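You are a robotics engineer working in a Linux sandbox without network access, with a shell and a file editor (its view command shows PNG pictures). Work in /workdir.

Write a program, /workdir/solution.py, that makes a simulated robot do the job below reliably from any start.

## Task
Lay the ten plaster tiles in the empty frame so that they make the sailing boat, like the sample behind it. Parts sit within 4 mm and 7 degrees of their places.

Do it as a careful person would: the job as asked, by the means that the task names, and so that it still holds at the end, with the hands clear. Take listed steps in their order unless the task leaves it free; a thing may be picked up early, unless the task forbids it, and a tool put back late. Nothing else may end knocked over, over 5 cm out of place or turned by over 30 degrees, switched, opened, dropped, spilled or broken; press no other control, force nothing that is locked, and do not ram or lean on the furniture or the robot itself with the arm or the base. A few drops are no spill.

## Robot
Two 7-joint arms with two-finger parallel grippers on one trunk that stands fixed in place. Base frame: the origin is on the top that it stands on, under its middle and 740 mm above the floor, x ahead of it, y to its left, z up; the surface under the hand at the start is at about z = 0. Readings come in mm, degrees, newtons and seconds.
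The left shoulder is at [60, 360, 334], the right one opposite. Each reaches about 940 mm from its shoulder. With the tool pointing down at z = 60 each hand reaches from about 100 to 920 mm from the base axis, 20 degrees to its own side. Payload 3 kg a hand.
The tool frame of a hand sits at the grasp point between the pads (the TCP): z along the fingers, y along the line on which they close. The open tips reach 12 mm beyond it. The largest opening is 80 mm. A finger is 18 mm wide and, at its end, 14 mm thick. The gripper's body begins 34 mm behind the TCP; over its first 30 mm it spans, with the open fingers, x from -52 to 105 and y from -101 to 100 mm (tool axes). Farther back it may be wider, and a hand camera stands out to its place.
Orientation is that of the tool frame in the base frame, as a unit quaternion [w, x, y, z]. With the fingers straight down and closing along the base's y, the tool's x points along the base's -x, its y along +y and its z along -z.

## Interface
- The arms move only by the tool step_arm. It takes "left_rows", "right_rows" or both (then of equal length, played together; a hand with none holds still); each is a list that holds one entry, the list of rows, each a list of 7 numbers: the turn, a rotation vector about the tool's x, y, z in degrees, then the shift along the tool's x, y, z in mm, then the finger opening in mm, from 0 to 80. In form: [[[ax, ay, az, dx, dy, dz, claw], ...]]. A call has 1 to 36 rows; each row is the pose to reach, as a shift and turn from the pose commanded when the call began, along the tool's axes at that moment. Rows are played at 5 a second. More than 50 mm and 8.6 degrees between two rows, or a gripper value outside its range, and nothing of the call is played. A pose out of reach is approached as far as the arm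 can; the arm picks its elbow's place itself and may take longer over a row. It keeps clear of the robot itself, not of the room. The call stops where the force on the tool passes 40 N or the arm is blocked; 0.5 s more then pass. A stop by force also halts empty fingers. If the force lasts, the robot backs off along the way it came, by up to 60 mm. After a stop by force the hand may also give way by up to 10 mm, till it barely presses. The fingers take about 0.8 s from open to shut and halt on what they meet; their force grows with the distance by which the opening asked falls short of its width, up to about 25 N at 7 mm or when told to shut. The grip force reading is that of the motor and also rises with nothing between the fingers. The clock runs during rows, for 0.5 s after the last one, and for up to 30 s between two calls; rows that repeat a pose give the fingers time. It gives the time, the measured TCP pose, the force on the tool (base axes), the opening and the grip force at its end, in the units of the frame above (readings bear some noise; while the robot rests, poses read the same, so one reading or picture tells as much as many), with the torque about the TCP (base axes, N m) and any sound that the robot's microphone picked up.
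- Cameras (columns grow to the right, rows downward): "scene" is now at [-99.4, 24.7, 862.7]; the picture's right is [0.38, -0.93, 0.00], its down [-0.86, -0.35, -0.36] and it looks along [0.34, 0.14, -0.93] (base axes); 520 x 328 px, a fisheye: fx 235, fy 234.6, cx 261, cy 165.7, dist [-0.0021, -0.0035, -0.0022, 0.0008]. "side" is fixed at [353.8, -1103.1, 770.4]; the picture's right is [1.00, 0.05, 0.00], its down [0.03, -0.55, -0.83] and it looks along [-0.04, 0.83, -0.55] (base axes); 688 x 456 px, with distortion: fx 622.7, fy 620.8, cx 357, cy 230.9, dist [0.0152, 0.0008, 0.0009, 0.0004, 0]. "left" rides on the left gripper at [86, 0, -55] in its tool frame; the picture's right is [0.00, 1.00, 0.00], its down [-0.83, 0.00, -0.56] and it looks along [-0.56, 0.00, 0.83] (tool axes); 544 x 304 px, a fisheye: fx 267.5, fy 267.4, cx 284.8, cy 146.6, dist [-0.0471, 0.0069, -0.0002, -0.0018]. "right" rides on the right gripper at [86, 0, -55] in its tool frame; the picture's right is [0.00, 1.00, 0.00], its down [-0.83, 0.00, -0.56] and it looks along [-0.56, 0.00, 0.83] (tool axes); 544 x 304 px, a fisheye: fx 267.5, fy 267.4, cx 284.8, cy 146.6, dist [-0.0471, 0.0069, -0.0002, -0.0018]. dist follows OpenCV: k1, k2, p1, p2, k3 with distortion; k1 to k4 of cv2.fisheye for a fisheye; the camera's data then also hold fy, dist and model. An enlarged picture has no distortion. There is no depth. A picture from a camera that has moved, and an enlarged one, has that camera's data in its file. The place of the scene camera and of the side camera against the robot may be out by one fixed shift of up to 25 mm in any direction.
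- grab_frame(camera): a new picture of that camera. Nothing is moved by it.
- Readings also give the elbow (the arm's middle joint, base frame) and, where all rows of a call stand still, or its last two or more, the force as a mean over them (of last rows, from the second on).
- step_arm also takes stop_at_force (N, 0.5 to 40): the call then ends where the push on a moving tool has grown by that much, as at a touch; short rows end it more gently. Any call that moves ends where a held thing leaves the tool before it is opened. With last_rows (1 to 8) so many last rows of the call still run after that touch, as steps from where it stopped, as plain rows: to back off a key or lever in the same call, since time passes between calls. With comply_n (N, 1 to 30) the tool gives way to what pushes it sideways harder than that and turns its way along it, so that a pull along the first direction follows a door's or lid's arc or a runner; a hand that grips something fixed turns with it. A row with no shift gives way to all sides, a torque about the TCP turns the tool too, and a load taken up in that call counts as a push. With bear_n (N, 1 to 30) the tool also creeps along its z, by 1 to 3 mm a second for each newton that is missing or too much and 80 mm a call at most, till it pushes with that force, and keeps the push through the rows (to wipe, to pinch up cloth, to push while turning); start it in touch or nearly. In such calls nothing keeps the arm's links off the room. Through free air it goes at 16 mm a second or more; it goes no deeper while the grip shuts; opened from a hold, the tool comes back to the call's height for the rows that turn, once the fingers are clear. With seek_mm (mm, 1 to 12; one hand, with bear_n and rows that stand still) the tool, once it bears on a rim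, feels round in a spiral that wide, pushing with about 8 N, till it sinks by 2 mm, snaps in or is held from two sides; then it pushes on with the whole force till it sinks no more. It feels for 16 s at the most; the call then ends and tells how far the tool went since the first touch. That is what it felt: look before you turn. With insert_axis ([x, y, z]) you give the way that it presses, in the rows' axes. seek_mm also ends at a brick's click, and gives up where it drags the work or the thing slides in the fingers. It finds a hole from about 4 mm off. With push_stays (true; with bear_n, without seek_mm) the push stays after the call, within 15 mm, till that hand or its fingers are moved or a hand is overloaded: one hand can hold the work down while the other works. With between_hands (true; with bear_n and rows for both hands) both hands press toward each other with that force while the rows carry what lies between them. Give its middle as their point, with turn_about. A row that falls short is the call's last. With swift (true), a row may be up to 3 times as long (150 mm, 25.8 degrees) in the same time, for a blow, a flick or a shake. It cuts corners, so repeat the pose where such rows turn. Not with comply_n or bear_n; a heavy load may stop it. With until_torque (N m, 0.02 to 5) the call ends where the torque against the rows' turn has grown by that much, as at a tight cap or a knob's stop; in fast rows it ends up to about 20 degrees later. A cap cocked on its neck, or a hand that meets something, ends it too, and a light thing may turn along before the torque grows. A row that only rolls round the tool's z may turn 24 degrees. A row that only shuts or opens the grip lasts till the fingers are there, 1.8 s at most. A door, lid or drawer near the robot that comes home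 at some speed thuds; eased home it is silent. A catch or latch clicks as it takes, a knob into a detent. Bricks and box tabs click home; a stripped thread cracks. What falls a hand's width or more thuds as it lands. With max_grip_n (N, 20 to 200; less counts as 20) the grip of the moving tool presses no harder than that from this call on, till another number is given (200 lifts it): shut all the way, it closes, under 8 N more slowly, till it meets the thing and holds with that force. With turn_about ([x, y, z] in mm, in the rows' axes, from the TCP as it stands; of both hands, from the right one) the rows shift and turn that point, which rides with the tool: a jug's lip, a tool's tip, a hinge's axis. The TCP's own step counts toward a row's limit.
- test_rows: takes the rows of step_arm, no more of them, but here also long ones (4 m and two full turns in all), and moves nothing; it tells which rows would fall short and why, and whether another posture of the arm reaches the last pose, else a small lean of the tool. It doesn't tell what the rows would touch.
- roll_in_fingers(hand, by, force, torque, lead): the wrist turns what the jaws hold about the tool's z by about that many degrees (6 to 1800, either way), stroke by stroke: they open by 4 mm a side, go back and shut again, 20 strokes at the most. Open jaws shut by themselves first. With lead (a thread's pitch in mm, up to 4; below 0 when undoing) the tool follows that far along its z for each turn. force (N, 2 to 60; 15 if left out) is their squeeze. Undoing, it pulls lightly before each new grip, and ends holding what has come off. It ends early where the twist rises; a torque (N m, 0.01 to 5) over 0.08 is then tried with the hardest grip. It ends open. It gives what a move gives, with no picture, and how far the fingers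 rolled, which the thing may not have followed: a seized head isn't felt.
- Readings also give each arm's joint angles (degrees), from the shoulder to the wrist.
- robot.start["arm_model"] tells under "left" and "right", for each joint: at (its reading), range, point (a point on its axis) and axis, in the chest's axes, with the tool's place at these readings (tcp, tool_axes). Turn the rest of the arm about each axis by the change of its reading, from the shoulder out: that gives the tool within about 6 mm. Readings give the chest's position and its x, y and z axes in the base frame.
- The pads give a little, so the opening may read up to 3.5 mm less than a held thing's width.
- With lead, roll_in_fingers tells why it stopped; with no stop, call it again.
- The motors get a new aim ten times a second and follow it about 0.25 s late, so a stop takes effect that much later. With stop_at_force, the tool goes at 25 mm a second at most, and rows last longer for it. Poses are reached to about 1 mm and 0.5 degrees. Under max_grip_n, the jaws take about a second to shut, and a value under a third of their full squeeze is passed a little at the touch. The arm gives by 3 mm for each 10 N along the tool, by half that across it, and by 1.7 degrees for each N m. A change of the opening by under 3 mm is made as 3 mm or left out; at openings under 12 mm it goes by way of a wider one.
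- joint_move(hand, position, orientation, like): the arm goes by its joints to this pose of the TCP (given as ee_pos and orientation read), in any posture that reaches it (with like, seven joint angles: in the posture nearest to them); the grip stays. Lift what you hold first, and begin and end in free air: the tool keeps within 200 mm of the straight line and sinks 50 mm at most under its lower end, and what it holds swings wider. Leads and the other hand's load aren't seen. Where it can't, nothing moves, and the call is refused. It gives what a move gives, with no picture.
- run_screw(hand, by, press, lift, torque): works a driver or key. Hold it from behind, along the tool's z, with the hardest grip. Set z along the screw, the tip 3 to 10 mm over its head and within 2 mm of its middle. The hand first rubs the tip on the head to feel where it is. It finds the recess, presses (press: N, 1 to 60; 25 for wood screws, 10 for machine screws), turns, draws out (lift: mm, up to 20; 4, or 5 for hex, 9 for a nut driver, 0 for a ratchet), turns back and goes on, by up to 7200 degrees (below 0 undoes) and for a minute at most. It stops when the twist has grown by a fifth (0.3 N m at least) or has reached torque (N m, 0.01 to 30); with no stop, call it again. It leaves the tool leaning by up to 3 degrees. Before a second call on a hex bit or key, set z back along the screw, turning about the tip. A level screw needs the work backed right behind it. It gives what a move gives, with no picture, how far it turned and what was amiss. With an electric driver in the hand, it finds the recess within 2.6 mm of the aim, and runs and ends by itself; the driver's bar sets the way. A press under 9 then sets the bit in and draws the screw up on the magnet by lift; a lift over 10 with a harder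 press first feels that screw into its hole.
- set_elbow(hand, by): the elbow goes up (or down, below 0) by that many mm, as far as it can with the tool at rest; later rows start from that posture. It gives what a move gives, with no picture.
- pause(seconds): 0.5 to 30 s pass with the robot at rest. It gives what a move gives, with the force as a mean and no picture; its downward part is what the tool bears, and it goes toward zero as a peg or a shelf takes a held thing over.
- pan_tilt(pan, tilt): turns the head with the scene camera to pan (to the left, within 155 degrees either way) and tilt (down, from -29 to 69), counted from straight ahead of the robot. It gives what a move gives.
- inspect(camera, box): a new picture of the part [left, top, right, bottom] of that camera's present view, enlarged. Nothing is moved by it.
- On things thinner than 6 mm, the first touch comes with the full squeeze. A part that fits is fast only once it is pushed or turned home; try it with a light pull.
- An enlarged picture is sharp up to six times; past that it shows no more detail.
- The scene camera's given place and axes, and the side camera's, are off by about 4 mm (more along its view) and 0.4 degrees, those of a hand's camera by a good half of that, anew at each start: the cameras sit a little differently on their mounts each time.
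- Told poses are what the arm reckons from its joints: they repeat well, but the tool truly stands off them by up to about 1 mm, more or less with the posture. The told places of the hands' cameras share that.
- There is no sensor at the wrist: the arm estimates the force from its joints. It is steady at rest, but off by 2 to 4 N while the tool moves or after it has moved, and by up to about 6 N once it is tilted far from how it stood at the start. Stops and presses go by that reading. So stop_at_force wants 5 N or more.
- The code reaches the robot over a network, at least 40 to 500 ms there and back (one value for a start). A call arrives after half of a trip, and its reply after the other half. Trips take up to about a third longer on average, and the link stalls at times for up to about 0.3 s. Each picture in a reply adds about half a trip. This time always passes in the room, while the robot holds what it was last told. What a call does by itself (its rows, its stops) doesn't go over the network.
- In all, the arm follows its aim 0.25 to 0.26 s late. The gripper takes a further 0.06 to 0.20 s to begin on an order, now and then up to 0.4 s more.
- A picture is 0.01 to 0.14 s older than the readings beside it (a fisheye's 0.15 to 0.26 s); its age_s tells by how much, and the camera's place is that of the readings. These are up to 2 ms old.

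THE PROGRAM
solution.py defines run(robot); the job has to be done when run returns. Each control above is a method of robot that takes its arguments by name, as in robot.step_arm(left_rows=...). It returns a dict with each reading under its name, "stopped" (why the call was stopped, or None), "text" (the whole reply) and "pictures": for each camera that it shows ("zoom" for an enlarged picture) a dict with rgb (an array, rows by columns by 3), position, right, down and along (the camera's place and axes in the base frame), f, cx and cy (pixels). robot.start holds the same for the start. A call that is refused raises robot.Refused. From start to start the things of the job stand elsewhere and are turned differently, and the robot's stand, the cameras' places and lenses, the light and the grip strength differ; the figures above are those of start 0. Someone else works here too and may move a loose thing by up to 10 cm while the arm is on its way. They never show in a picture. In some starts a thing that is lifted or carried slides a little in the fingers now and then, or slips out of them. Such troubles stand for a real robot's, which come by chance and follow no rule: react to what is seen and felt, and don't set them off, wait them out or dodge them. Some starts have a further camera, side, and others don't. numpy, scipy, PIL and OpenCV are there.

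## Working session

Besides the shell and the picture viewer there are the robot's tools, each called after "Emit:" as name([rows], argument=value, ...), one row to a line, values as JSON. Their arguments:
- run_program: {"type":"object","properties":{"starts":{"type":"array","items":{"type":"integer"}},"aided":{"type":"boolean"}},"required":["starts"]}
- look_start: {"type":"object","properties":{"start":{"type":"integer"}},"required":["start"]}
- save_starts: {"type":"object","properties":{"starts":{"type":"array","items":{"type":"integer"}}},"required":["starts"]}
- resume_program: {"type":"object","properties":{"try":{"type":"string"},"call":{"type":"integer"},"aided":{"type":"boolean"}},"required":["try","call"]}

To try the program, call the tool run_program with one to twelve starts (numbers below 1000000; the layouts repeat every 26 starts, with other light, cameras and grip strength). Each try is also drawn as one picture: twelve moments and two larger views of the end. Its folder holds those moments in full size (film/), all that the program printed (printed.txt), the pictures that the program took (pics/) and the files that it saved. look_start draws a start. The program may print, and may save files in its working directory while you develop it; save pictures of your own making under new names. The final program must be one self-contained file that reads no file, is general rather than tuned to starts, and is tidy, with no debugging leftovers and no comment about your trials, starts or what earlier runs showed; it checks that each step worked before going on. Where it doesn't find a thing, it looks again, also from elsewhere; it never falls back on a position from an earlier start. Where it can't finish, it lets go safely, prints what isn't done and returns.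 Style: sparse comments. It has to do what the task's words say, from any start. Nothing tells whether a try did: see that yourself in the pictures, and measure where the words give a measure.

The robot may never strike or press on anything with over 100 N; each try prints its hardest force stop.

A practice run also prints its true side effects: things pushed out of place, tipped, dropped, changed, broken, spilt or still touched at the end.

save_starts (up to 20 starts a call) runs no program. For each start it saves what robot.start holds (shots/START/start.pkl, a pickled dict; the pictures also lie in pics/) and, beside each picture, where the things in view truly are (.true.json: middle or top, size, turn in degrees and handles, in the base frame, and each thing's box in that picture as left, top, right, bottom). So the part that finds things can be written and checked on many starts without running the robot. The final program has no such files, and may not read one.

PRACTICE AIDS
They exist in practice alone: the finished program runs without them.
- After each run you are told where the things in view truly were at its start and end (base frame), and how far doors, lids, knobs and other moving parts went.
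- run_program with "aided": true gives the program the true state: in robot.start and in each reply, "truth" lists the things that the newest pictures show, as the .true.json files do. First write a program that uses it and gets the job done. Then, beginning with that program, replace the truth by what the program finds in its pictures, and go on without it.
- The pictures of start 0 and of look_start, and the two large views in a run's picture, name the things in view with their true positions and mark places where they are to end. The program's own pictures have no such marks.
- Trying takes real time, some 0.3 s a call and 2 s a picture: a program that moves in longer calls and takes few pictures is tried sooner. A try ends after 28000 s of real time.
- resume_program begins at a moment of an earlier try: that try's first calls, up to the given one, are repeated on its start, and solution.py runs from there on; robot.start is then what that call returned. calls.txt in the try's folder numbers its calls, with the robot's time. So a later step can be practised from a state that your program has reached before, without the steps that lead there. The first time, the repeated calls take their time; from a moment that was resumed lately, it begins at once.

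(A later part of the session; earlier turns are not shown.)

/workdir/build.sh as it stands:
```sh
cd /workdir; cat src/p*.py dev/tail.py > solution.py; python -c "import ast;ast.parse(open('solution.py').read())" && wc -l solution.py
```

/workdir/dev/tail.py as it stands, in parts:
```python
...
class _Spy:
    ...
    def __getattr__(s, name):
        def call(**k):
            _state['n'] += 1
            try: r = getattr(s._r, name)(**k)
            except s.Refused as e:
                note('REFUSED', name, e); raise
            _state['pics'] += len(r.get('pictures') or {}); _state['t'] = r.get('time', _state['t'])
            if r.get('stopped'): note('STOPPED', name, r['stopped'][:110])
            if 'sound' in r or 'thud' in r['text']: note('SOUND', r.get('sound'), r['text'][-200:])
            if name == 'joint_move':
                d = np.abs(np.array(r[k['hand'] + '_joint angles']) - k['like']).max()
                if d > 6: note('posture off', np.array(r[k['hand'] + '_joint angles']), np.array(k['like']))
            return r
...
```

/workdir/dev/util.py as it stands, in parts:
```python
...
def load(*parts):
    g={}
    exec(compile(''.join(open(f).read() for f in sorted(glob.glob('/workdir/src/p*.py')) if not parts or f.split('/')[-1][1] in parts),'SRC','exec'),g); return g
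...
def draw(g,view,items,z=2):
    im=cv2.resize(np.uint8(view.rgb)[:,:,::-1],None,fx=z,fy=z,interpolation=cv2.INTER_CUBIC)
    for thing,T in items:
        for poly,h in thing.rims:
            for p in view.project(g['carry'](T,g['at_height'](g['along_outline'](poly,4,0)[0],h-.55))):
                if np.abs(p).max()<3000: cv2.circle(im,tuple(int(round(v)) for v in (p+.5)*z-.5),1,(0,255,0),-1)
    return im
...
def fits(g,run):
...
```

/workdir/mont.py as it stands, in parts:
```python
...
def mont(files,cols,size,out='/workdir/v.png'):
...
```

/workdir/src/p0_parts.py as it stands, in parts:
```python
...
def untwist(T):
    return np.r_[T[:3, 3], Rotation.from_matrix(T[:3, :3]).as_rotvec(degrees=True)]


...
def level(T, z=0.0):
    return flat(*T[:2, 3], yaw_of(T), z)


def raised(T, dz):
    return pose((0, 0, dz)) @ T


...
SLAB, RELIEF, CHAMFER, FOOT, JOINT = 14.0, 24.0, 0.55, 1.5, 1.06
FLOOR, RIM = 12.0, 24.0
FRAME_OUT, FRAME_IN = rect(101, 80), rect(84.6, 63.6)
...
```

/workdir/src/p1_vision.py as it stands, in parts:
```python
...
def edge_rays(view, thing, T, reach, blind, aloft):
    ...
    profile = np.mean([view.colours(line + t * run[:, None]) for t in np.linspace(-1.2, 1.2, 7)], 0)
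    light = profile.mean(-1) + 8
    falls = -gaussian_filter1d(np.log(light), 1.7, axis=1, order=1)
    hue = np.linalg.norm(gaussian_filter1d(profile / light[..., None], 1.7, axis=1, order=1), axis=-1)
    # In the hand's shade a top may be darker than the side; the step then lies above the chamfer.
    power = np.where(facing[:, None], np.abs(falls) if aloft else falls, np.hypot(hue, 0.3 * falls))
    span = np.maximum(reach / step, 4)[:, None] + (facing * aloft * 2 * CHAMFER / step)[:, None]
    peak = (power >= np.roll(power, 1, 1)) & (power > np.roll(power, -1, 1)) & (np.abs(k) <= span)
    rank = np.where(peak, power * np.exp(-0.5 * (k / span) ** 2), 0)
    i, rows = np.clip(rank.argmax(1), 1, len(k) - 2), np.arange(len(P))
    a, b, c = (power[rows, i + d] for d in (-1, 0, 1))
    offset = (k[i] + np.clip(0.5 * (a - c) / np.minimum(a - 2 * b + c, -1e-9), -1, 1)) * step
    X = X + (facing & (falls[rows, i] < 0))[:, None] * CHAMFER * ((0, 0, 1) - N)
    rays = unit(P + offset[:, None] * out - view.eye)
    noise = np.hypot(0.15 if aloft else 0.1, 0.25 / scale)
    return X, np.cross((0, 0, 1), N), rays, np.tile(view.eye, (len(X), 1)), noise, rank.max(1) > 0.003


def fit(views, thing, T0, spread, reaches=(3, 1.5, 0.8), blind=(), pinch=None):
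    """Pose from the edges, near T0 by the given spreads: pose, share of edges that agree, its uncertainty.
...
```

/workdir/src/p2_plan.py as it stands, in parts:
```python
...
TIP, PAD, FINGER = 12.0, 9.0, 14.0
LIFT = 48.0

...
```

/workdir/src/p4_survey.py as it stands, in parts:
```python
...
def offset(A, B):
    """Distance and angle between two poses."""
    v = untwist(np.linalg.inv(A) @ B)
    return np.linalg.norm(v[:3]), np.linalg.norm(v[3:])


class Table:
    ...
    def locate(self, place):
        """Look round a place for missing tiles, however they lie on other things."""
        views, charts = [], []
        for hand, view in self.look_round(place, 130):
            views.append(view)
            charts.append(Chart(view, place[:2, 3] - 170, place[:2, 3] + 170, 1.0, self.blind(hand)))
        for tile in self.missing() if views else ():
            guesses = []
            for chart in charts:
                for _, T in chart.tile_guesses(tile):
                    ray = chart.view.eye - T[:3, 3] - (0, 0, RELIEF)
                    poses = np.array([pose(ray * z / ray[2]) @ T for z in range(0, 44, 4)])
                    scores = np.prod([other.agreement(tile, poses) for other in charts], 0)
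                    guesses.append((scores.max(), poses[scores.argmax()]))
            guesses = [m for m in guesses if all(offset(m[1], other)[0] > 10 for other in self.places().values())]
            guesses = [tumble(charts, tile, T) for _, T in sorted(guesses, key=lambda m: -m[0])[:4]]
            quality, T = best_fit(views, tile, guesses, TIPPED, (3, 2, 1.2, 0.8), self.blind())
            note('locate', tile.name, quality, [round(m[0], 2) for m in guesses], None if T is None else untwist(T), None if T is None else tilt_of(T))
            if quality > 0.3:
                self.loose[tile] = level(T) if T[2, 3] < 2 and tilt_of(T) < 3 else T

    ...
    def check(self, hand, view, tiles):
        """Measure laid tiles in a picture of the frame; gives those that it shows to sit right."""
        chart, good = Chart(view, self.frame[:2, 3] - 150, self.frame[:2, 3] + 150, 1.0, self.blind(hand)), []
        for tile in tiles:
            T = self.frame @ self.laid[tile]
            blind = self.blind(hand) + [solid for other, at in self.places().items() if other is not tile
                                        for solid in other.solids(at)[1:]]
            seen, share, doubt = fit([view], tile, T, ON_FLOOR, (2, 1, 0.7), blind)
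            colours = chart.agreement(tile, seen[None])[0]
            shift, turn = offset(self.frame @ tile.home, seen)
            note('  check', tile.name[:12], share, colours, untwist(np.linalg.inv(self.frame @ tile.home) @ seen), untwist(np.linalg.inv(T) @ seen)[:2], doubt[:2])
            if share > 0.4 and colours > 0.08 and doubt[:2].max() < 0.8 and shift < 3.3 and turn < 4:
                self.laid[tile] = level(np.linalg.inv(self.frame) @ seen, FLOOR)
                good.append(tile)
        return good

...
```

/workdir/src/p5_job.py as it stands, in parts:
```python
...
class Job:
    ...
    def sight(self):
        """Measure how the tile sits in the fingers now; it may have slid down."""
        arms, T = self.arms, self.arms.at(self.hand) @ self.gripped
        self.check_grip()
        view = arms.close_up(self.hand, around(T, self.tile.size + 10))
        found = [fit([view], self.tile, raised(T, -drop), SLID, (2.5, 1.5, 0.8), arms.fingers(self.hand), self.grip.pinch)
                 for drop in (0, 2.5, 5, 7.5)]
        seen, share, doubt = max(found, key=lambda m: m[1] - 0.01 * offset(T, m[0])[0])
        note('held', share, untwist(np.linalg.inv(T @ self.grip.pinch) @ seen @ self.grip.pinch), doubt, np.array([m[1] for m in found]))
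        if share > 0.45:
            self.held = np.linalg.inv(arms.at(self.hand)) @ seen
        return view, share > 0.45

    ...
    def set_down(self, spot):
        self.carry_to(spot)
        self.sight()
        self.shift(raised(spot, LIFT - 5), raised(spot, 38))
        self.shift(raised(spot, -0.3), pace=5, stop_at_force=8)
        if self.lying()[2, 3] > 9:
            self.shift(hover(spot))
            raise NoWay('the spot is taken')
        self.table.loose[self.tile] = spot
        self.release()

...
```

Emit:
run_program(starts=[0])

```text
start 0: the program ran to its end; ended at 392 s after 320 calls; force stops 0; side effects: none; picture: runs/018_start0/film.png
truly, at the start (base frame, mm): plaque frame middle [257.0, -16.0, 12.0], turned -104.0 degrees; sea tile middle [339.0, 313.0, 12.0], turned 108.0 degrees; sea tile middle [449.0, -249.0, 12.0], turned -77.0 degrees; wave tile middle [374.0, -351.0, 12.0], turned -26.0 degrees; wave tile middle [88.0, 202.0, 12.0], turned -25.0 degrees; hull tile middle [239.0, -244.0, 12.0], turned 85.0 degrees; sail tile middle [341.0, -221.0, 12.0], turned 167.0 degrees; sail tile middle [396.0, 190.0, 12.0], turned -76.0 degrees; sky tile middle [250.0, -362.0, 12.0], turned -50.0 degrees; sky tile middle [496.0, 193.0, 12.0], turned -51.0 degrees; sky tile middle [261.0, 186.0, 12.0], turned -12.0 degrees; art brush middle [703.0, -475.0, 125.0], turned 5.0 degrees; art brush middle [710.0, -485.0, 126.0], turned 8.0 degrees; art brush middle [695.0, -508.0, 126.0], turned -72.0 degrees; art brush middle [705.0, -502.0, 126.0], turned -41.0 degrees; sample plaque middle [521.0, -29.0, 93.0], turned -86.0 degrees
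truly, at the end (base frame, mm): plaque frame middle [258.0, -14.0, 12.0], turned -103.0 degrees; sea tile middle [220.0, 38.0, 26.0], turned -103.0 degrees; sea tile middle [203.0, -38.0, 26.0], turned -104.0 degrees; wave tile middle [249.0, 51.0, 26.0], turned -103.0 degrees; wave tile middle [226.0, -70.0, 26.0], turned -103.0 degrees; hull tile middle [236.0, -10.0, 26.0], turned -103.0 degrees; sail tile middle [288.0, 2.0, 26.0], turned -103.0 degrees; sail tile middle [274.0, -53.0, 26.0], turned -103.0 degrees; sky tile middle [281.0, 38.0, 26.0], turned -103.0 degrees; sky tile middle [311.0, 14.0, 26.0], turned -103.0 degrees; sky tile middle [275.0, -67.0, 26.0], turned -103.0 degrees
All ten tiles are laid.
```

```bash
cd /workdir && grep -v '  check' runs/018_start0/log.txt | cut -c1-170 | sed 's/  */ /g' ; grep '  check' runs/018_start0/log.txt | tail -22 | cut -c1-170| sed 's/  */ /g'
```

```text
[12 p6 10s] scene frame 0.73
[17 p7 20s] posture off [ 83.7 -6.4 -18.3 153.7 -4. 32.1 68.7] [ 92.3 -6.68 -27.24 153.49 -5.67 32.58 70. ]
[20 p8 25s] posture off [113.6 1.8 -52.8 150.3 3.4 28.7 -59.3] [123.05 2.39 -61.97 150.23 4.55 28.68 -60. ]
[23 p9 28s] calibrated left [ 0.56 -0.23 1.05 -0.36 0.06 -0.01 0.97 -1.25 0.06] 0.49 3
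[30 p10 44s] posture off [105.3 5.5 -43.8 149.5 8.3 26.5 -5.9] [113.46 6.58 -51.5 149.25 11.36 27.09 -8. ]
[35 p12 49s] calibrated right [-0.14 2.03 1.72 -0.03 0.11 -0.05 0.73 2.62 0.1 ] 0.61 3
[35 p12 49s] found small-cloud sky tile 0.88 [ 249.19 -353.89]
[35 p12 49s] found flower sail tile 0.88 [379.77 193.94]
[35 p12 49s] found sun sky tile 0.86 [271.38 190.05]
[35 p12 49s] found large-cloud sky tile 0.84 [494.73 200.57]
[35 p12 49s] found star wave tile 0.8 [ 90.53 199.29]
[35 p12 49s] found white-fish sea tile 0.78 [ 449.24 -250.83]
[35 p12 49s] found orange-fish sea tile 0.77 [339.61 310.64]
[35 p12 49s] found hull tile 0.65 [ 238.84 -242.74]
[35 p12 49s] found shell wave tile 0.61 [ 370.59 -347.77]
[35 p12 49s] found heart sail tile 0.59 [ 333.31 -203.88]
[35 p12 49s] plan orange-fish sea tile right 270 0.0 [69.98 50.28 -3.35 81.01 3.43 48.8 48. ] [219.91 39.3 12. ]
[38 p13 57s] look orange-fish sea tile 0.78 [ 0.3 -0.34 -0.25 0.01 -0. 0.49]
[41 p13 61s] grip 30.1 31.15 [ 0.15 -0.17 -0.3 0. 0. 0.12] [0.9, -0.7, 2.4]
[42 p14 61s] gripped 0.99 [ 0.7 0.73 -0.01 -0.01 0.02 0.06] [0.26 0.32 0.24 0.3 0.29 0.38]
[47 p15 69s] held 1.0 [-0.16 -0.32 -1.53 -0.07 3.74 -0.16] [0.31 0.32 0.31 0.44 0.77 0.5 ] [1. 1. 0.51 0.35]
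[48 p16 69s] frame 0.95 0.35 [ 0.05 0.59 -0.1 -0.02 -0.01 -0. ] [0.12 0.29 0.16 0.13 0.13 0.17]
[48 p16 69s] seats [2. 2.] [-0.8 -0.8] 3.13 0.33
[50 p17 70s] held 0.99 [-0.26 -0.57 -1.29 -0.13 2.56 -0.46] [0.3 0.3 0.3 0.44 0.75 0.5 ] [0.99 0.99 0.46 0.33]
[51 p18 70s] frame 0.96 0.32 [-0.09 0.02 0.13 0.02 0. 0.12] [0.15 0.32 0.18 0.13 0.11 0.15]
[52 p18 73s] down 2.11 [ 0.06 -0.09 2.11 -0.03 -0.16 -0.27] [-3.9, 0.7, 2.6]
[53 p18 74s] seated [ 0.27 0.88 1.8 0.18 -0.01 -0.04] [-2.3, -3.0, 7.8]
[58 p20 79s] frame 0.99 0.39 [-0.01 -0.03 -0.55 -0.02 -0.05 -0.14] [0.09 0.06 0.08 0.09 0.08 0.05]
[58 p20 79s] plan white-fish sea tile right 159 0.0 [ 19.47 10.18 -3.37 154.63 2.27 15.22 -68. ] [201.59 -42.29 11.54]
[60 p20 83s] posture off [ 31.7 6.3 -5.1 161.6 3.2 12. -58.2] [ 37.87 6.36 -10.62 161.42 5.47 12.38 -60. ]
[63 p21 85s] look white-fish sea tile 0.45 [ 1.04 -0.73 -0.15 0. -0.01 -0. ]
[66 p21 90s] grip 15.4 16.77 [ 0. -0.26 -0.1 -0.09 -0.08 -0.16] [-0.9, 0.9, 2.5]
[67 p22 90s] gripped 0.47 [ 0.42 -1.27 -0.03 0.01 -0.04 -3.62] [0.28 0.5 0.29 0.3 0.3 1.03]
[72 p23 96s] held 0.75 [ 0.47 0.31 0.47 0.02 -1.68 -1.56] [0.26 0.24 0.48 0.48 0.63 0.51] [0.74 0.75 0.51 0.49]
[73 p24 96s] frame 0.87 0.57 [-0.28 -0.64 0.73 0.09 0.1 -0.01] [0.12 0.1 0.17 0.13 0.1 0.08]
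[73 p24 96s] seats [-0.4 0.4] [ 0.2 -0.8] 1.53 0.33
[75 p25 98s] held 0.74 [ 0.44 0.33 0.3 0.05 -1.96 -1.47] [0.28 0.23 0.65 0.49 0.96 0.46] [0.74 0.74 0.62 0.54]
[76 p26 98s] frame 0.83 0.46 [-0.13 0.19 -0.05 -0.04 0.03 0.06] [0.12 0.14 0.19 0.13 0.12 0.1 ]
[77 p26 100s] down 2.31 [-0.06 -0.05 2.31 0.02 0.35 0.02] [-2.7, 0.1, 4.0]
[78 p26 101s] seated [-0.73 0.69 2.11 0.18 0.34 -0.07] [1.3, -1.8, 7.7]
[83 p28 105s] frame 0.97 0.64 [ 0.03 -0.1 -0.21 0.05 -0.16 -0.19] [0.12 0.09 0.15 0.12 0.07 0.07]
[83 p28 105s] plan shell wave tile left 312 0.0 [66.65 60.8 -0.71 61.37 0.73 57.84 -8. ] [249.26 54.1 11.81]
[89 p29 116s] look shell wave tile 0.42 [ 1.47 -1.04 -0.09 0. 0. -1.05]
[92 p29 120s] grip 14.7 15.52 [ 0.04 0.02 0.1 -0.16 -0.02 -0.17] [0.6, 0.2, 1.9]
[93 p30 120s] gripped 1.0 [ 0.18 1.21 -0.03 0.01 -0.07 2.3 ] [0.28 0.16 0.29 0.29 0.28 0.82]
[97 p31 126s] held 1.0 [-0.11 -0.59 -3.91 0.01 -0.61 0.71] [0.39 0.14 0.48 0.44 0.73 0.65] [1. 1. 1. 0.7]
[98 p32 126s] frame 0.85 0.26 [ 0.66 0.91 0.09 -0.18 0.25 0.47] [0.13 0.13 0.23 0.14 0.11 0.11]
[98 p32 126s] seats [2. 2.] [-0.8 -0.8] 3.09 0.33
[100 p33 128s] held 1.0 [-0.04 -0.12 -4.83 0.02 -0.54 0.65] [0.39 0.13 0.48 0.44 0.73 0.66] [0.55 1. 1. 1. ]
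[101 p34 128s] frame 0.86 0.23 [ 0.22 0.25 -0.11 -0.02 -0.01 -0.04] [0.11 0.12 0.19 0.13 0.1 0.11]
[102 p34 130s] down 1.5 [ 0.09 0.11 1.5 0.21 -0.13 0.1 ] [0.0, 0.3, 1.9]
[103 p34 132s] seated [ 0.51 0.21 0.79 0.26 -0.23 -0.01] [-0.9, -1.3, 2.5]
[108 p36 136s] frame 0.99 0.32 [ 0.07 0.04 -0.15 0.04 -0.04 -0.12] [0.13 0.08 0.17 0.13 0.1 0.08]
[108 p36 136s] plan small-cloud sky tile left 0 0.0 [ 56.35 56.33 26.18 75.73 -26.97 54.04 38. ] [285.2 40.96 11.87]
[112 p37 142s] look small-cloud sky tile 0.75 [-0.05 -0.66 0.13 -0. -0. -0.11]
[115 p37 147s] grip 15.2 16.21 [-0.04 -0.62 0.2 0.05 0.1 -0.03] [-0.5, 0.9, 1.1]
[116 p38 147s] gripped 1.0 [ 0.28 0.49 0.01 0. 0.07 -0.02] [0.28 0.26 0.26 0.3 0.28 0.76]
[121 p39 154s] held 0.79 [-0.13 0.58 -8.6 -0.07 1.84 0.75] [0.39 0.32 0.55 0.48 0.85 0.65] [0.25 0.46 0.47 0.79]
[122 p40 154s] frame 0.88 0.4 [-0.81 -0.45 0.83 0. -0.12 0.08] [0.14 0.1 0.12 0.13 0.09 0.08]
[122 p40 154s] seats [2. 1.6] [-0.8 -0.2] 3.06 0.33
[124 p41 156s] held 0.87 [-0.5 0.6 -8.86 -0.09 2.22 0.87] [0.31 0.19 0.44 0.47 0.85 0.61] [0.49 0.51 0.48 0.87]
[125 p42 156s] frame 0.93 0.36 [-0.15 0.08 -0. -0.01 0. 0.08] [0.16 0.12 0.13 0.13 0.09 0.09]
[126 p42 158s] down 1.78 [ 0.25 0.49 1.78 -0.01 -0.09 0.01] [-0.7, 1.1, 1.8]
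[127 p42 159s] seated [ 1.43 0.88 1.28 0. -0.26 0.01] [-1.6, -3.2, 2.9]
[132 p44 163s] frame 0.94 0.36 [-1.2 -0.3 -0.51 0. 0.04 0.26] [0.13 0.1 0.13 0.12 0.07 0.08]
[132 p44 163s] plan large-cloud sky tile left 0 0.0 [ 22.2 16.12 -1.81 144.02 1.48 19.88 -32. ] [315.2 19.3 12.04]
[136 p45 167s] look large-cloud sky tile 0.71 [ 0.26 0.26 0.44 -0. -0.02 0.09]
[139 p45 172s] grip 19.6 20.6 [-0.1 -0.08 0. -0.05 -0.1 -0.05] [-0.5, 1.5, 1.9]
[140 p46 172s] gripped 0.96 [ 0.47 0.38 0.09 0. 0. -0.24] [0.23 0.27 0.27 0.3 0.26 0.57]
[146 p47 178s] held 0.91 [-0.15 0.18 -0.36 0. -0.42 -0.76] [0.29 0.28 0.4 0.49 0.47 0.62] [0.91 0.89 0.89 0.7 ]
[147 p48 178s] frame 0.93 0.37 [ 0.3 -0.01 0.42 -0.03 -0.03 -0.04] [0.13 0.12 0.17 0.12 0.09 0.1 ]
[147 p48 178s] seats [-0.4 0.4] [-0.8 0.8] 0.73 0.33
[149 p49 179s] held 0.89 [-0.17 0.4 -0.41 0. 0.27 -0.57] [0.32 0.31 0.44 0.49 0.45 0.65] [0.89 0.87 0.82 0.57]
[150 p50 179s] frame 0.87 0.28 [ 0.18 -0.08 -0.01 0.04 -0.02 -0.05] [0.15 0.14 0.17 0.12 0.09 0.11]
[151 p50 182s] down 1.37 [-0.07 -0.18 1.37 -0.18 0.12 -0.07] [-0.3, -0.1, 1.2]
[152 p50 183s] seated [ 0.31 -0.37 1.27 -0.19 0.28 -0.23] [-2.9, 0.3, 5.0]
[157 p52 187s] frame 0.94 0.38 [-0.03 -0.03 -0.2 -0.01 0.15 0.05] [0.11 0.09 0.13 0.13 0.08 0.07]
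[157 p52 187s] plan star wave tile right 144 -12.0 [ 39.44 35.28 41.2 128.59 -44.45 19.93 -4. ] [190. 175. 0.]
[163 p53 199s] look star wave tile 0.74 [ 0.47 0.43 -0.09 -0. -0. -0.49]
[166 p53 203s] grip 17.2 18.45 [-0.32 0.25 -0.13 -0.06 0.01 0.01] [-2.1, 0.4, 0.6]
[167 p54 203s] gripped 0.98 [ 0.14 0.58 0.08 -0. 0.07 0.13] [0.4 0.18 0.29 0.3 0.29 0.63]
[172 p55 208s] held 0.98 [-0.01 0.14 0.65 -0.06 0.01 -0.38] [0.39 0.15 0.33 0.46 0.73 0.66] [0.98 0.96 0.15 0.45]
[177 p55 216s] plan star wave tile right 216 0.0 [ 73.85 25.54 2.35 126.86 -2.18 27.63 -68. ] [223.58 -72.84 12.17]
[180 p56 220s] look star wave tile 0.58 [-0.58 -0.21 -0.09 0. -0. 0.3 ]
[183 p56 224s] grip 17.5 18.45 [ 0.17 -0.16 -0.5 0.11 -0.03 0.18] [-0.7, -0.2, 2.7]
[184 p57 224s] gripped 1.0 [ 0.65 0.02 -0.03 -0.02 -0.05 0.15] [0.27 0.15 0.29 0.29 0.28 0.68]
[188 p58 229s] held 0.96 [ 0.11 0.38 0.47 0.12 -0.04 0.59] [0.38 0.17 0.48 0.46 0.75 0.67] [0.96 0.96 0.42 0.51]
[189 p59 229s] frame 0.87 0.28 [-0.27 -0.56 0.13 0.03 -0.08 -0.21] [0.13 0.12 0.16 0.13 0.1 0.09]
[189 p59 229s] seats [-2. 2.8] [0.8 0.2] 3.11 0.33
[191 p60 231s] held 0.98 [ 0.07 0.5 0.37 0.02 -0.53 0.6 ] [0.36 0.15 0.45 0.45 0.64 0.55] [0.98 0.98 0.52 0.47]
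[192 p61 231s] frame 0.86 0.26 [ 0.2 0.06 -0.18 -0.01 0.01 -0. ] [0.14 0.12 0.15 0.13 0.11 0.08]
[193 p61 233s] down 2.04 [-0.5 -0.19 2.04 -0.1 -0.02 0.25] [-2.8, -0.1, 1.9]
[194 p61 235s] seated [-0.76 0.18 1.94 -0.21 0.02 0.25] [-1.2, 1.5, 7.3]
[199 p63 239s] frame 0.93 0.36 [-0.42 0.14 -0.28 0.03 0. 0.03] [0.12 0.08 0.13 0.12 0.09 0.06]
[199 p63 239s] plan sun sky tile right 237 0.0 [ 59.35 30.59 9.35 118.17 -9.01 31.89 -150. ] [278.35 -76.19 11.88]
[202 p64 244s] look sun sky tile 0.6 [ 0.89 0.36 0.28 -0.01 0.01 0.16]
[205 p64 248s] grip 27.1 27.33 [-0.1 0.06 0.2 -0.26 0.02 0.21] [-1.1, 0.7, 2.4]
[206 p65 248s] gripped 1.0 [ 0.56 0.28 0.05 -0.06 -0.03 0.04] [0.19 0.1 0.26 0.25 0.26 0.24]
[210 p66 253s] held 1.0 [ 0.25 -0.13 0.09 0.22 -0.68 0.06] [0.3 0.12 0.5 0.39 0.58 0.27] [1. 1. 0.24 0.42]
[211 p67 253s] frame 0.73 0.53 [ 0.47 -0.37 0.02 0.09 -0.04 0.13] [0.1 0.15 0.2 0.11 0.11 0.07]
[211 p67 253s] seats [0.4 0.4] [0.8 0.8] 0.73 0.33
[213 p68 255s] held 0.98 [ 0.28 -0.13 0.43 0.14 -0.38 0.17] [0.29 0.12 0.47 0.38 0.51 0.29] [0.98 0.98 0.64 0.8 ]
[214 p69 255s] frame 0.78 0.48 [ 0.09 0.1 0.19 -0.01 0.01 -0.08] [0.1 0.17 0.22 0.12 0.11 0.07]
[215 p69 257s] down 2.52 [ 0.48 -0.12 2.52 -0.02 -0.07 0.07] [-1.1, 1.6, 4.3]
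[216 p69 258s] seated [-0.1 -0.51 2.42 0.09 -0.09 0.07] [-0.9, 0.5, 7.3]
[221 p71 262s] frame 0.85 0.51 [ 0.09 -0.06 -0.33 0.04 0. 0.03] [0.13 0.14 0.24 0.11 0.12 0.08]
[221 p71 262s] plan hull tile left 0 0.0 [ 55.75 36.92 18.27 108.58 -18.11 37.3 -190. ] [237.48 -9.86 11.81]
[227 p72 274s] look hull tile 0.54 [-0.24 0.98 -0.48 0. 0.02 -0.17]
[230 p72 280s] grip 14.0 15.0 [-0.03 -0.36 0.2 -0.08 0.08 -0.02] [-0.8, 0.4, 1.0]
[231 p73 280s] gripped 0.92 [-0.3 -0.03 -0.08 0.02 -0.06 0.33] [0.34 0.29 0.26 0.3 0.24 0.49]
[237 p74 288s] held 0.95 [ 0.2 0.23 -0.42 0.04 -0.17 -0.52] [0.26 0.29 0.47 0.48 0.45 0.5 ] [0.95 0.85 0.77 0.7 ]
[238 p75 288s] frame 0.99 0.3 [-1.11 0.7 0.31 -0.08 -0.07 0.16] [0.77 0.11 0.12 0.15 0.09 0.09]
[238 p75 288s] seats [-0.6 0. ] [-0.6 -1. ] 0.95 0.36
[240 p76 290s] held 0.88 [ 0.09 0.26 0.53 0.06 -0.36 -0.47] [0.29 0.3 0.51 0.49 0.52 0.5 ] [0.88 0.77 0.69 0.65]
[241 p77 290s] frame 0.98 0.32 [ 0.66 0.08 0.22 0.01 -0.03 0.03] [0.24 0.14 0.11 0.14 0.08 0.09]
[242 p77 292s] down 2.28 [ 0.58 -0.12 2.28 0.03 -0.04 0.09] [-0.4, 0.2, 1.9]
[243 p77 293s] seated [ 0.23 0.33 2.18 0.12 -0.11 0.09] [0.9, -0.2, 5.4]
[248 p79 298s] frame 0.96 0.3 [-0.51 0.09 -0.49 -0.05 0.09 -0.07] [0.07 0.1 0.11 0.13 0.08 0.06]
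[248 p79 298s] plan flower sail tile right 90 0.0 [ 57.11 36.63 3.01 106.39 -2.99 37.05 48. ] [262.96 -40.1 11.85]
[254 p80 308s] look flower sail tile 0.47 [ 0.45 -0.11 0.11 0. -0. -0.04]
[257 p80 312s] grip 17.0 17.49 [-0.16 0.5 -0.4 -0.01 0.11 0.09] [0.4, 0.5, 1.9]
[258 p81 312s] gripped 0.98 [ 0.32 0.9 -0.04 0.02 -0.06 0.09] [0.3 0.29 0.27 0.29 0.28 0.48]
[262 p82 317s] held 0.98 [ 0.02 0.29 -0.17 0.03 0.94 -0.32] [0.36 0.32 0.39 0.47 0.73 0.65] [0.92 0.98 0.39 0.51]
[263 p83 317s] frame 0.91 0.34 [ 0.33 -1. 0.05 0.11 -0.04 -0.18] [0.18 0.25 0.14 0.1 0.13 0.11]
[263 p83 317s] seats [0.4 0.6] [1.8 0. ] 1.55 0.47
[265 p84 319s] held 0.92 [-0.08 0.12 -0.48 -0.01 0.19 -0.32] [0.35 0.35 0.39 0.47 0.71 0.6 ] [0.92 0.92 0.57 0.59]
[266 p85 319s] frame 0.88 0.37 [ 0.14 -0.17 -0. -0.02 -0.01 -0.1 ] [0.24 0.26 0.16 0.11 0.13 0.15]
[267 p85 321s] down 1.74 [-0.42 0.25 1.74 0.17 -0.09 0.09] [-1.0, 0.5, 0.8]
[268 p85 322s] seated [-0.32 0.39 1.25 0.16 0.03 0.09] [-1.2, 0.5, 4.8]
[273 p87 326s] frame 0.94 0.36 [-0.26 0.01 -0.18 -0.03 -0.03 0.05] [0.16 0.07 0.1 0.09 0.12 0.06]
[280 p89 338s] frame 0.9 0.62 [0.66 0.66 0.43 0.04 0.11 0.12] [0.07 0.09 0.18 0.12 0.1 0.06]
[285 p91 345s] frame 0.96 0.45 [-0.73 -0.32 -0.25 -0.1 -0.08 0.16] [0.12 0.07 0.12 0.12 0.11 0.07]
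[285 p91 345s] plan heart sail tile left 312 0.0 [ 58.04 35.11 6.5 109.49 -6.4 35.74 -172. ] [271.43 -4.83 11.93]
[289 p92 352s] look heart sail tile 0.49 [-0.39 1.34 0.31 -0.01 -0.01 0.19]
[292 p92 356s] grip 20.2 20.52 [-0.26 -0.17 -0.2 0. 0. 0.14] [-1.0, 1.2, 0.6]
[293 p93 356s] gripped 0.75 [-0.21 0.8 0.03 0.01 -0.05 0.55] [0.29 0.57 0.28 0.3 0.29 0.37]
[297 p94 362s] held 0.95 [-0.08 -0.12 0.65 -0.09 1.87 0.09] [0.31 0.39 0.35 0.45 0.76 0.49] [0.95 0.95 0.36 0.49]
[298 p95 362s] frame 0.95 0.36 [ 0.27 0.81 0.51 -0.07 0.08 -0.07] [0.1 0.07 0.15 0.11 0.11 0.08]
[298 p95 362s] seats [-0.2 0.2] [0. 0.] 1.73 1.52
[300 p96 363s] held 0.85 [-0.15 -0.08 -0.02 -0.01 0.54 -0.16] [0.36 0.5 0.43 0.46 0.76 0.48] [0.85 0.19 0.52 0.34]
[301 p97 363s] frame 0.89 0.31 [-0. 0.5 -0.24 0.06 -0.05 -0.01] [0.14 0.08 0.21 0.13 0.13 0.09]
[302 p97 366s] down 2.0 [ 0.02 0.29 2. 0.16 0.04 -0.29] [-2.0, 1.4, 3.9]
[303 p97 367s] seated [-0.03 0.31 1.9 0.16 0.04 -0.15] [-0.3, 1.9, 7.3]
[308 p99 371s] frame 0.98 0.4 [ 0. 0.01 0. -0.04 0.05 0.01] [0.1 0.08 0.19 0.12 0.12 0.06]
[313 p101 378s] frame 0.77 0.44 [ 0.1 -1.33 -0.1 0.09 -0.1 0.06] [0.1 0.08 0.14 0.1 0.12 0.06]
[318 p103 386s] frame 0.82 0.42 [-0.09 0.83 0.17 0.05 0.05 -0.06] [0.09 0.08 0.13 0.1 0.13 0.06]
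[308 p99 371s] check white-fish s 0.53 0.34 [-2.05 -3.12 0.06 0.04 0.02 -1.31] [-0.08 -1.12] [1.92 0.63]
[308 p99 371s] check shell wave t 0.97 0.22 [-1. -2.62 0.09 0.01 0.01 0.37] [-0.73 -0.26] [0.21 0.46]
[308 p99 371s] check small-cloud 0.38 0.2 [-1.07 3.17 -0.05 -0.03 0.01 -0.1 ] [0.2 1.62] [0.18 0.51]
[308 p99 371s] check large-cloud 0.33 0.14 [-1.02 3.92 -0.04 -0.01 -0.01 0.45] [-0.04 1.78] [0.17 0.38]
[308 p99 371s] check star wave ti 0.23 0.07 [-0.45 2.43 -0.07 -0.01 -0.03 -0.94] [-0.64 0.63] [1.38 1.31]
[308 p99 371s] check sun sky tile 0.66 0.37 [ 1.72 1.99 -0.01 0.01 -0.02 0.21] [-0.43 -0.34] [1.22 1.62]
[308 p99 371s] check hull tile 0.28 0.08 [ 2.33 -1.44 0.04 0.02 -0.04 -2.87] [ 0.84 -0.97] [0.88 0.88]
[308 p99 371s] check flower sail 0.8 0.22 [ 3.52 -0.28 0.07 -0.01 0.12 0.02] [ 1.18 -2.02] [0.44 0.42]
[308 p99 371s] check heart sail t 0.68 0.21 [-0.05 -2.41 0.11 -0.02 -0.01 0.23] [-0.05 -2.41] [0.37 0.42]
[313 p101 378s] check orange-fish 0.94 0.56 [-1.32 0.77 0.08 0.01 0.08 0.05] [ 0.46 -0.06] [0.28 0.18]
[313 p101 378s] check white-fish s 0.4 0.09 [-2.24 -3.17 0. 0.02 -0.01 -1.94] [-0.27 -1.18] [0.33 0.32]
[313 p101 378s] check shell wave t 0.41 0.09 [-1.63 -3.4 0.01 0.01 -0. 0.54] [-0.64 -0.78] [0.36 0.56]
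[313 p101 378s] check star wave ti 0.64 0.58 [ 0.47 1.89 0.03 0.01 -0.01 -0.35] [0.29 0.1 ] [0.4 0.25]
[313 p101 378s] check hull tile 0.73 0.14 [-1.81 0.82 0.13 0.01 -0.02 0.6 ] [-3.28 1.34] [0.29 0.21]
[313 p101 378s] check small-cloud 1.0 0.34 [-1.96 1.41 0.05 -0.04 0.08 0.12] [-0.7 -0.13] [0.28 0.31]
[313 p101 378s] check large-cloud 0.87 0.53 [-0.86 2.53 0.12 0.16 -0.03 0.66] [0.1 0.38] [0.39 0.36]
[313 p101 378s] check sun sky tile 0.99 0.65 [ 1.48 2. 0.23 0.27 -0.09 -0.18] [-0.66 -0.34] [0.2 0.29]
[313 p101 378s] check heart sail t 0.23 0.21 [-0.34 -2.85 -0. 0.02 -0.02 2.16] [-0.29 -0.44] [0.72 0.83]
[313 p101 378s] check flower sail 0.66 0.2 [ 2.52 0.9 -0.02 -0.01 0.02 0.2 ] [ 0.18 -0.83] [0.26 0.31]
[318 p103 386s] check white-fish s 0.5 0.13 [-2.64 -1.76 -0.04 0.04 0.03 -0.54] [-0.72 0.22] [0.45 0.38]
[318 p103 386s] check shell wave t 1.0 0.23 [-1.95 -1.98 -0.06 0.05 -0.07 0.37] [-0.95 0.64] [0.36 0.34]
[318 p103 386s] check heart sail t 1.0 0.38 [-1.34 -1.82 0.02 -0.02 0.08 -0.27] [-1.29 0.59] [0.31 0.29]
```

View /workdir/runs/018_start0/film.png

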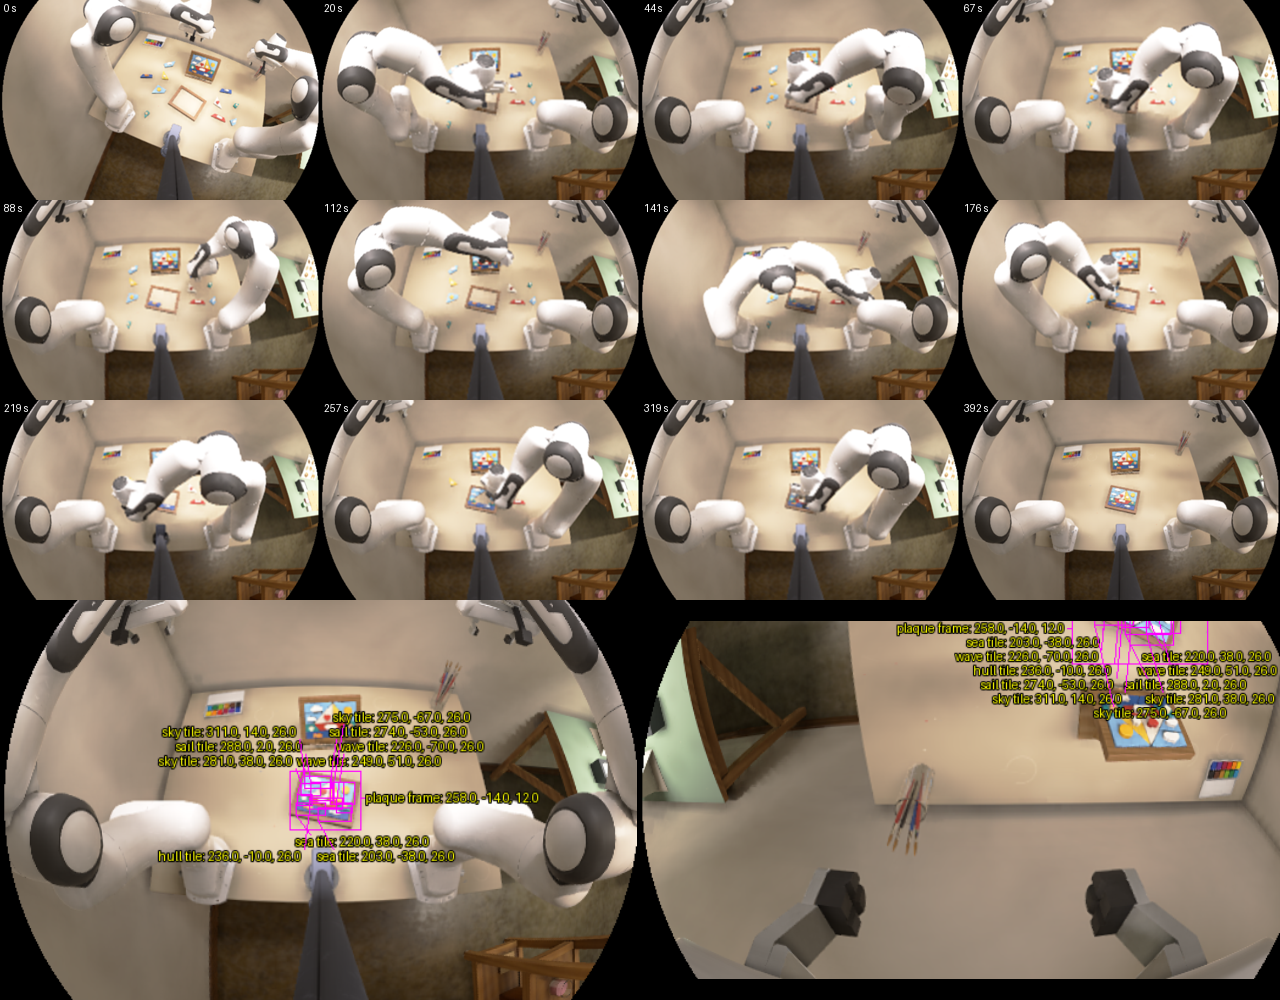

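```bash
cd /workdir && ls runs/018_start0 runs/018_start0/film; sed -i 's/^FLOOR, RIM = 12.0, 24.0/FLOOR, RIM = 14.0, 24.0/' src/p0_parts.py; sed -i 's/^LIFT = 48.0/LIFT = 52.0/' src/p2_plan.py; cat > t16.py <<'E'
from dev.util import *
g=load(); globals().update({k:v for k,v in g.items() if not k.startswith('__')})
F=None; ims={}
for r in fits(g,'018'):
    if r['n'] not in (308,313,318): continue
    if r['thing']<0: F=r['out'][0]; continue
    vs=r['get'](); T0=raised(r['T0'],2)
    T,s,d=fit(vs,r['obj'],T0,r['spread'],r['reaches'],[(raised(a,2),b,c,e) if c==14 else (a,b,c,e) for a,b,c,e in r['blind']])
    print(r['n'],r['obj'].name[:10],round(s,2),untwist(np.linalg.inv(F@r['obj'].home)@T),d[:2])
    ims.setdefault(r['n'],[vs[0],[]])[1].append((r['obj'],T))
mont([draw(g,v,it,3)[350:1300,300:1350] for v,it in ims.values()],3,660)
E
python t16.py
```

```text
runs/018_start0:
calls.txt
film
film.png
fits.pkl
log.txt
pics
printed.txt
solution.py

runs/018_start0/film:
00_0s.png
01_20s.png
02_44s.png
03_67s.png
04_88s.png
05_112s.png
06_141s.png
07_176s.png
08_219s.png
09_257s.png
10_319s.png
11_392s.png
308 orange-fis 0.55 [-0.85 -0.32  0.09  0.    0.01  0.04] [0.24 0.77]
308 white-fish 0.71 [ 0.02 -1.04  0.06  0.01 -0.06 -1.53] [0.92 0.6 ]
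308 shell wave 0.97 [-0.77 -1.26 -0.11  0.02 -0.01  0.16] [0.2  0.45]
308 small-clou 0.98 [-0.73 -0.51  0.05  0.12 -0.   -0.02] [0.15 0.3 ]
308 large-clou 1.0 [-0.58  0.2   0.24  0.05 -0.09  0.46] [0.14 0.18]
308 star wave  0.48 [0.94 0.39 0.14 0.01 0.03 0.04] [1.05 0.85]
308 sun sky ti 0.81 [ 1.42  0.78  0.04  0.04 -0.09  0.21] [0.79 0.99]
308 hull tile 0.93 [-0.35 -2.13  0.06  0.05 -0.07 -0.21] [0.37 0.45]
308 flower sai 0.92 [ 2.26 -0.29  0.13 -0.07 -0.   -0.01] [0.44 0.39]
308 heart sail 0.52 [ 0.67 -0.05  0.17 -0.07 -0.06  0.55] [0.54 0.62]
313 orange-fis 1.0 [-0.98  0.36 -0.14 -0.   -0.11  0.07] [0.23 0.17]
313 white-fish 0.98 [-0.24  0.52  0.05 -0.02 -0.01 -0.31] [0.16 0.18]
313 shell wave 0.39 [-0.64 -1.02  0.02 -0.01  0.01  0.38] [0.34 0.43]
313 star wave  0.85 [ 0.31  1.41  0.07  0.03 -0.04 -0.35] [0.24 0.25]
313 hull tile 0.77 [-1.32  0.31  0.07 -0.02 -0.01  0.45] [0.29 0.21]
313 small-clou 0.95 [-1.15  0.73 -0.14 -0.05 -0.03 -0.17] [0.29 0.36]
313 large-clou 1.0 [-0.79  1.25  0.08  0.02  0.1   0.52] [0.32 0.35]
313 sun sky ti 0.99 [ 1.12  1.07 -0.27 -0.17 -0.03 -0.24] [0.18 0.29]
313 heart sail 0.24 [ 0.21 -2.78 -0.01  0.04 -0.03  3.52] [0.39 0.47]
313 flower sai 0.66 [ 2.05  0.19 -0.02  0.02  0.02  0.22] [0.25 0.31]
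318 white-fish 0.76 [ 0.24 -0.65 -0.18  0.05  0.07 -0.35] [0.22 0.35]
318 shell wave 0.76 [-0.93 -1.27 -0.07 -0.02 -0.08 -0.71] [0.39 0.38]
318 heart sail 1.0 [-0.56 -0.93 -0.03 -0.01  0.08 -0.28] [0.31 0.29]
```

View /workdir/v.png

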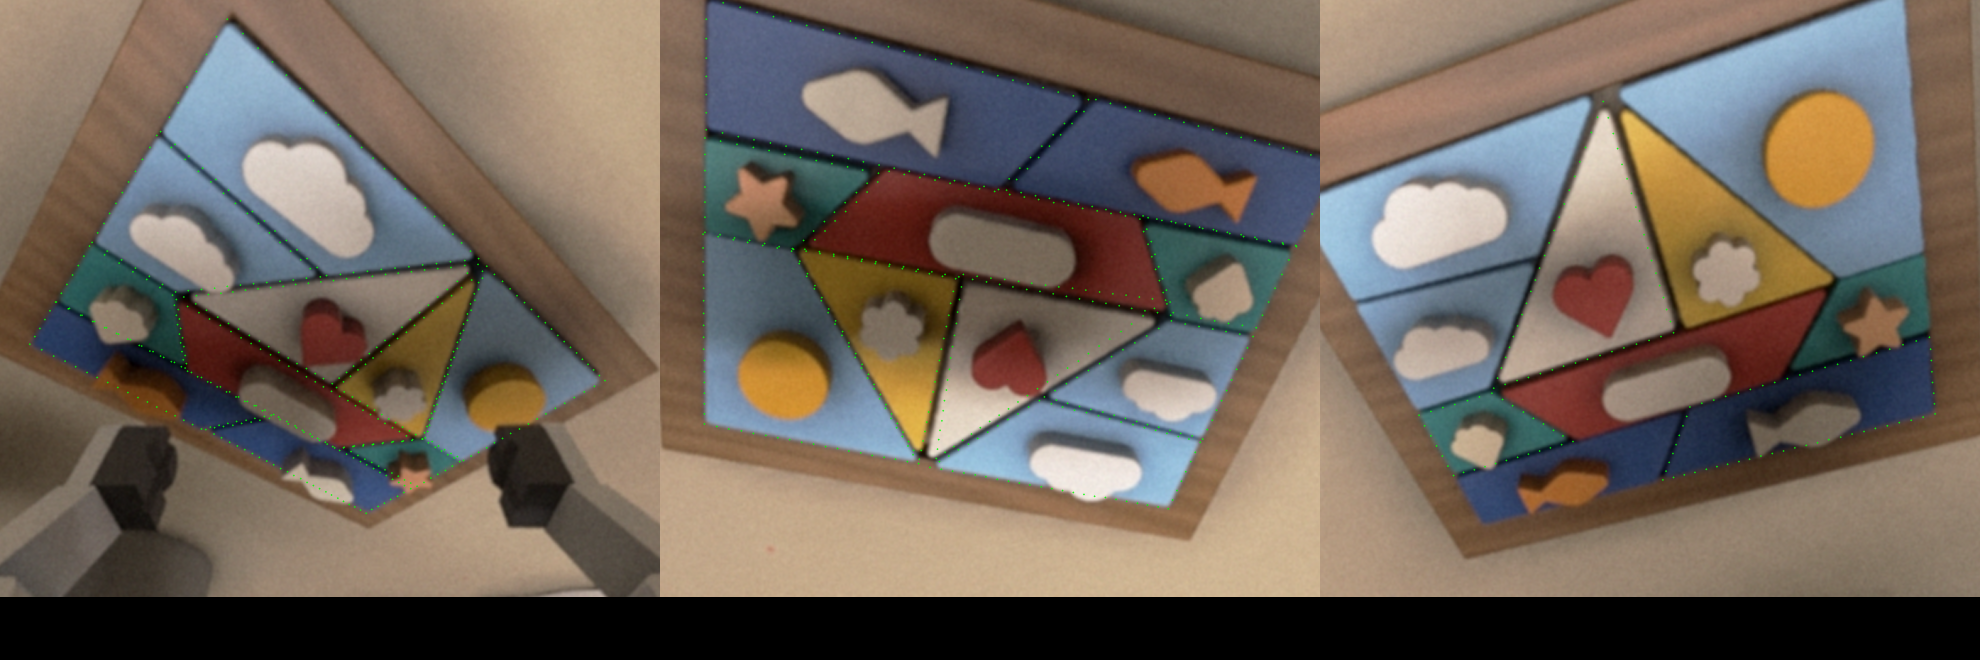

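```bash
cd /workdir && python - <<'E'
s=open('src/p1_vision.py').read()
s=s.replace("""    rank = np.where(peak, power * np.exp(-0.5 * (k / span) ** 2), 0)
""","""    rank = np.where(peak, power * np.exp(-0.5 * (k / span) ** 2), 0)
    if isinstance(thing, Tile) and not aloft:
        rank[falls < 0] *= 0.4  # Beyond a dark joint, the light rises again at the neighbour.
""")
s=s.replace("rank.max(1) > 0.003","(rank.max(1) > 0) & (b > 0.004)")
open('src/p1_vision.py','w').write(s)
s=open('src/p4_survey.py').read()
s=s.replace("""            if share > 0.4 and colours > 0.08 and doubt[:2].max() < 0.8 and shift < 3.3 and turn < 4:
                self.laid[tile] = level(np.linalg.inv(self.frame) @ seen, FLOOR)
                good.append(tile)
""","""            if share > 0.5 and colours > 0.1 and doubt[:2].max() < 0.8 and shift < 3.4 and turn < 4:
                good.append(tile)
                if share > 0.7 and doubt[:2].max() < 0.45:
                    self.laid[tile] = level(np.linalg.inv(self.frame) @ seen, FLOOR)
""")
s=s.replace("""            if quality > 0.3:
                self.loose[tile] = level(T)""","""            if quality > 0.3 and max(offset(self.frame @ tile.home, T)) < 3:
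                self.laid[tile] = level(np.linalg.inv(self.frame) @ T, FLOOR)
            elif quality > 0.3:
                self.loose[tile] = level(T)""")
open('src/p4_survey.py','w').write(s)
s=open('src/p5_job.py').read()
s=s.replace("for drop in (0, 2.5, 5, 7.5)]","for drop in (0, 3, 6, 9)]")
s=s.replace("raised(spot, 38))","raised(spot, 42))")
open('src/p5_job.py','w').write(s)
s=open('dev/tail.py').read()
s=s.replace("if d > 6:","if d > 15:")
open('dev/tail.py','w').write(s)
E
sed -i 's/raised(r\[.T0.\],2)/raised(r["T0"],2)/' t16.py; python t16.py; sh build.sh
cat > lg.sh <<'E'
# short digest of a run's log
for d in "$@"; do echo "== $d"; grep -E 'TROUBLE|STOPPED|REFUSED|SOUND|refused|locate|again|no plan|Traceback|Error|posture off' $d/log.txt | sed 's/  */ /g' | cut -c1-${W:-190} | head -${N:-14}; done
E
```

```text
308 orange-fis 0.55 [-0.85 -0.32  0.09  0.    0.01  0.04] [0.24 0.77]
308 white-fish 0.71 [ 0.02 -1.04  0.06  0.01 -0.06 -1.53] [0.92 0.6 ]
308 shell wave 0.97 [-0.77 -1.26 -0.11  0.02 -0.01  0.15] [0.2  0.45]
308 small-clou 0.98 [-0.73 -0.51  0.05  0.12 -0.   -0.02] [0.15 0.3 ]
308 large-clou 1.0 [-0.58  0.2   0.24  0.05 -0.09  0.46] [0.14 0.18]
308 star wave  0.48 [0.94 0.39 0.14 0.01 0.03 0.04] [1.05 0.85]
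308 sun sky ti 0.81 [ 1.42  0.78  0.04  0.04 -0.09  0.21] [0.79 0.99]
308 hull tile 0.93 [-0.35 -2.13  0.06  0.05 -0.07 -0.21] [0.37 0.45]
308 flower sai 0.92 [ 2.26 -0.29  0.13 -0.07 -0.   -0.01] [0.44 0.39]
308 heart sail 0.52 [ 0.67 -0.05  0.17 -0.07 -0.06  0.55] [0.54 0.62]
313 orange-fis 1.0 [-0.98  0.36 -0.14 -0.   -0.11  0.07] [0.23 0.17]
313 white-fish 1.0 [-0.23  0.52  0.04 -0.02 -0.   -0.31] [0.16 0.18]
313 shell wave 0.39 [-0.64 -0.98  0.02 -0.01  0.01  0.31] [0.34 0.43]
313 star wave  0.85 [ 0.31  1.41  0.07  0.03 -0.04 -0.35] [0.24 0.25]
313 hull tile 0.77 [-1.31  0.31  0.07 -0.02 -0.02  0.46] [0.29 0.21]
313 small-clou 0.86 [-1.18  0.41 -0.17 -0.08 -0.12  0.34] [0.28 0.32]
313 large-clou 1.0 [-0.79  1.25  0.08  0.02  0.1   0.52] [0.32 0.35]
313 sun sky ti 0.99 [ 1.12  1.07 -0.27 -0.17 -0.03 -0.24] [0.18 0.29]
313 heart sail 0.23 [ 0.63 -2.6  -0.    0.04 -0.02  3.75] [0.32 0.46]
313 flower sai 0.66 [ 2.06  0.19 -0.02  0.02  0.02  0.22] [0.25 0.31]
318 white-fish 0.83 [ 0.25 -0.62 -0.19  0.08  0.07 -0.27] [0.22 0.34]
318 shell wave 0.79 [-0.9  -1.15 -0.08 -0.02 -0.06 -0.03] [0.42 0.36]
318 heart sail 1.0 [-0.56 -0.93 -0.03 -0.01  0.08 -0.28] [0.31 0.29]
1519 solution.py
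```

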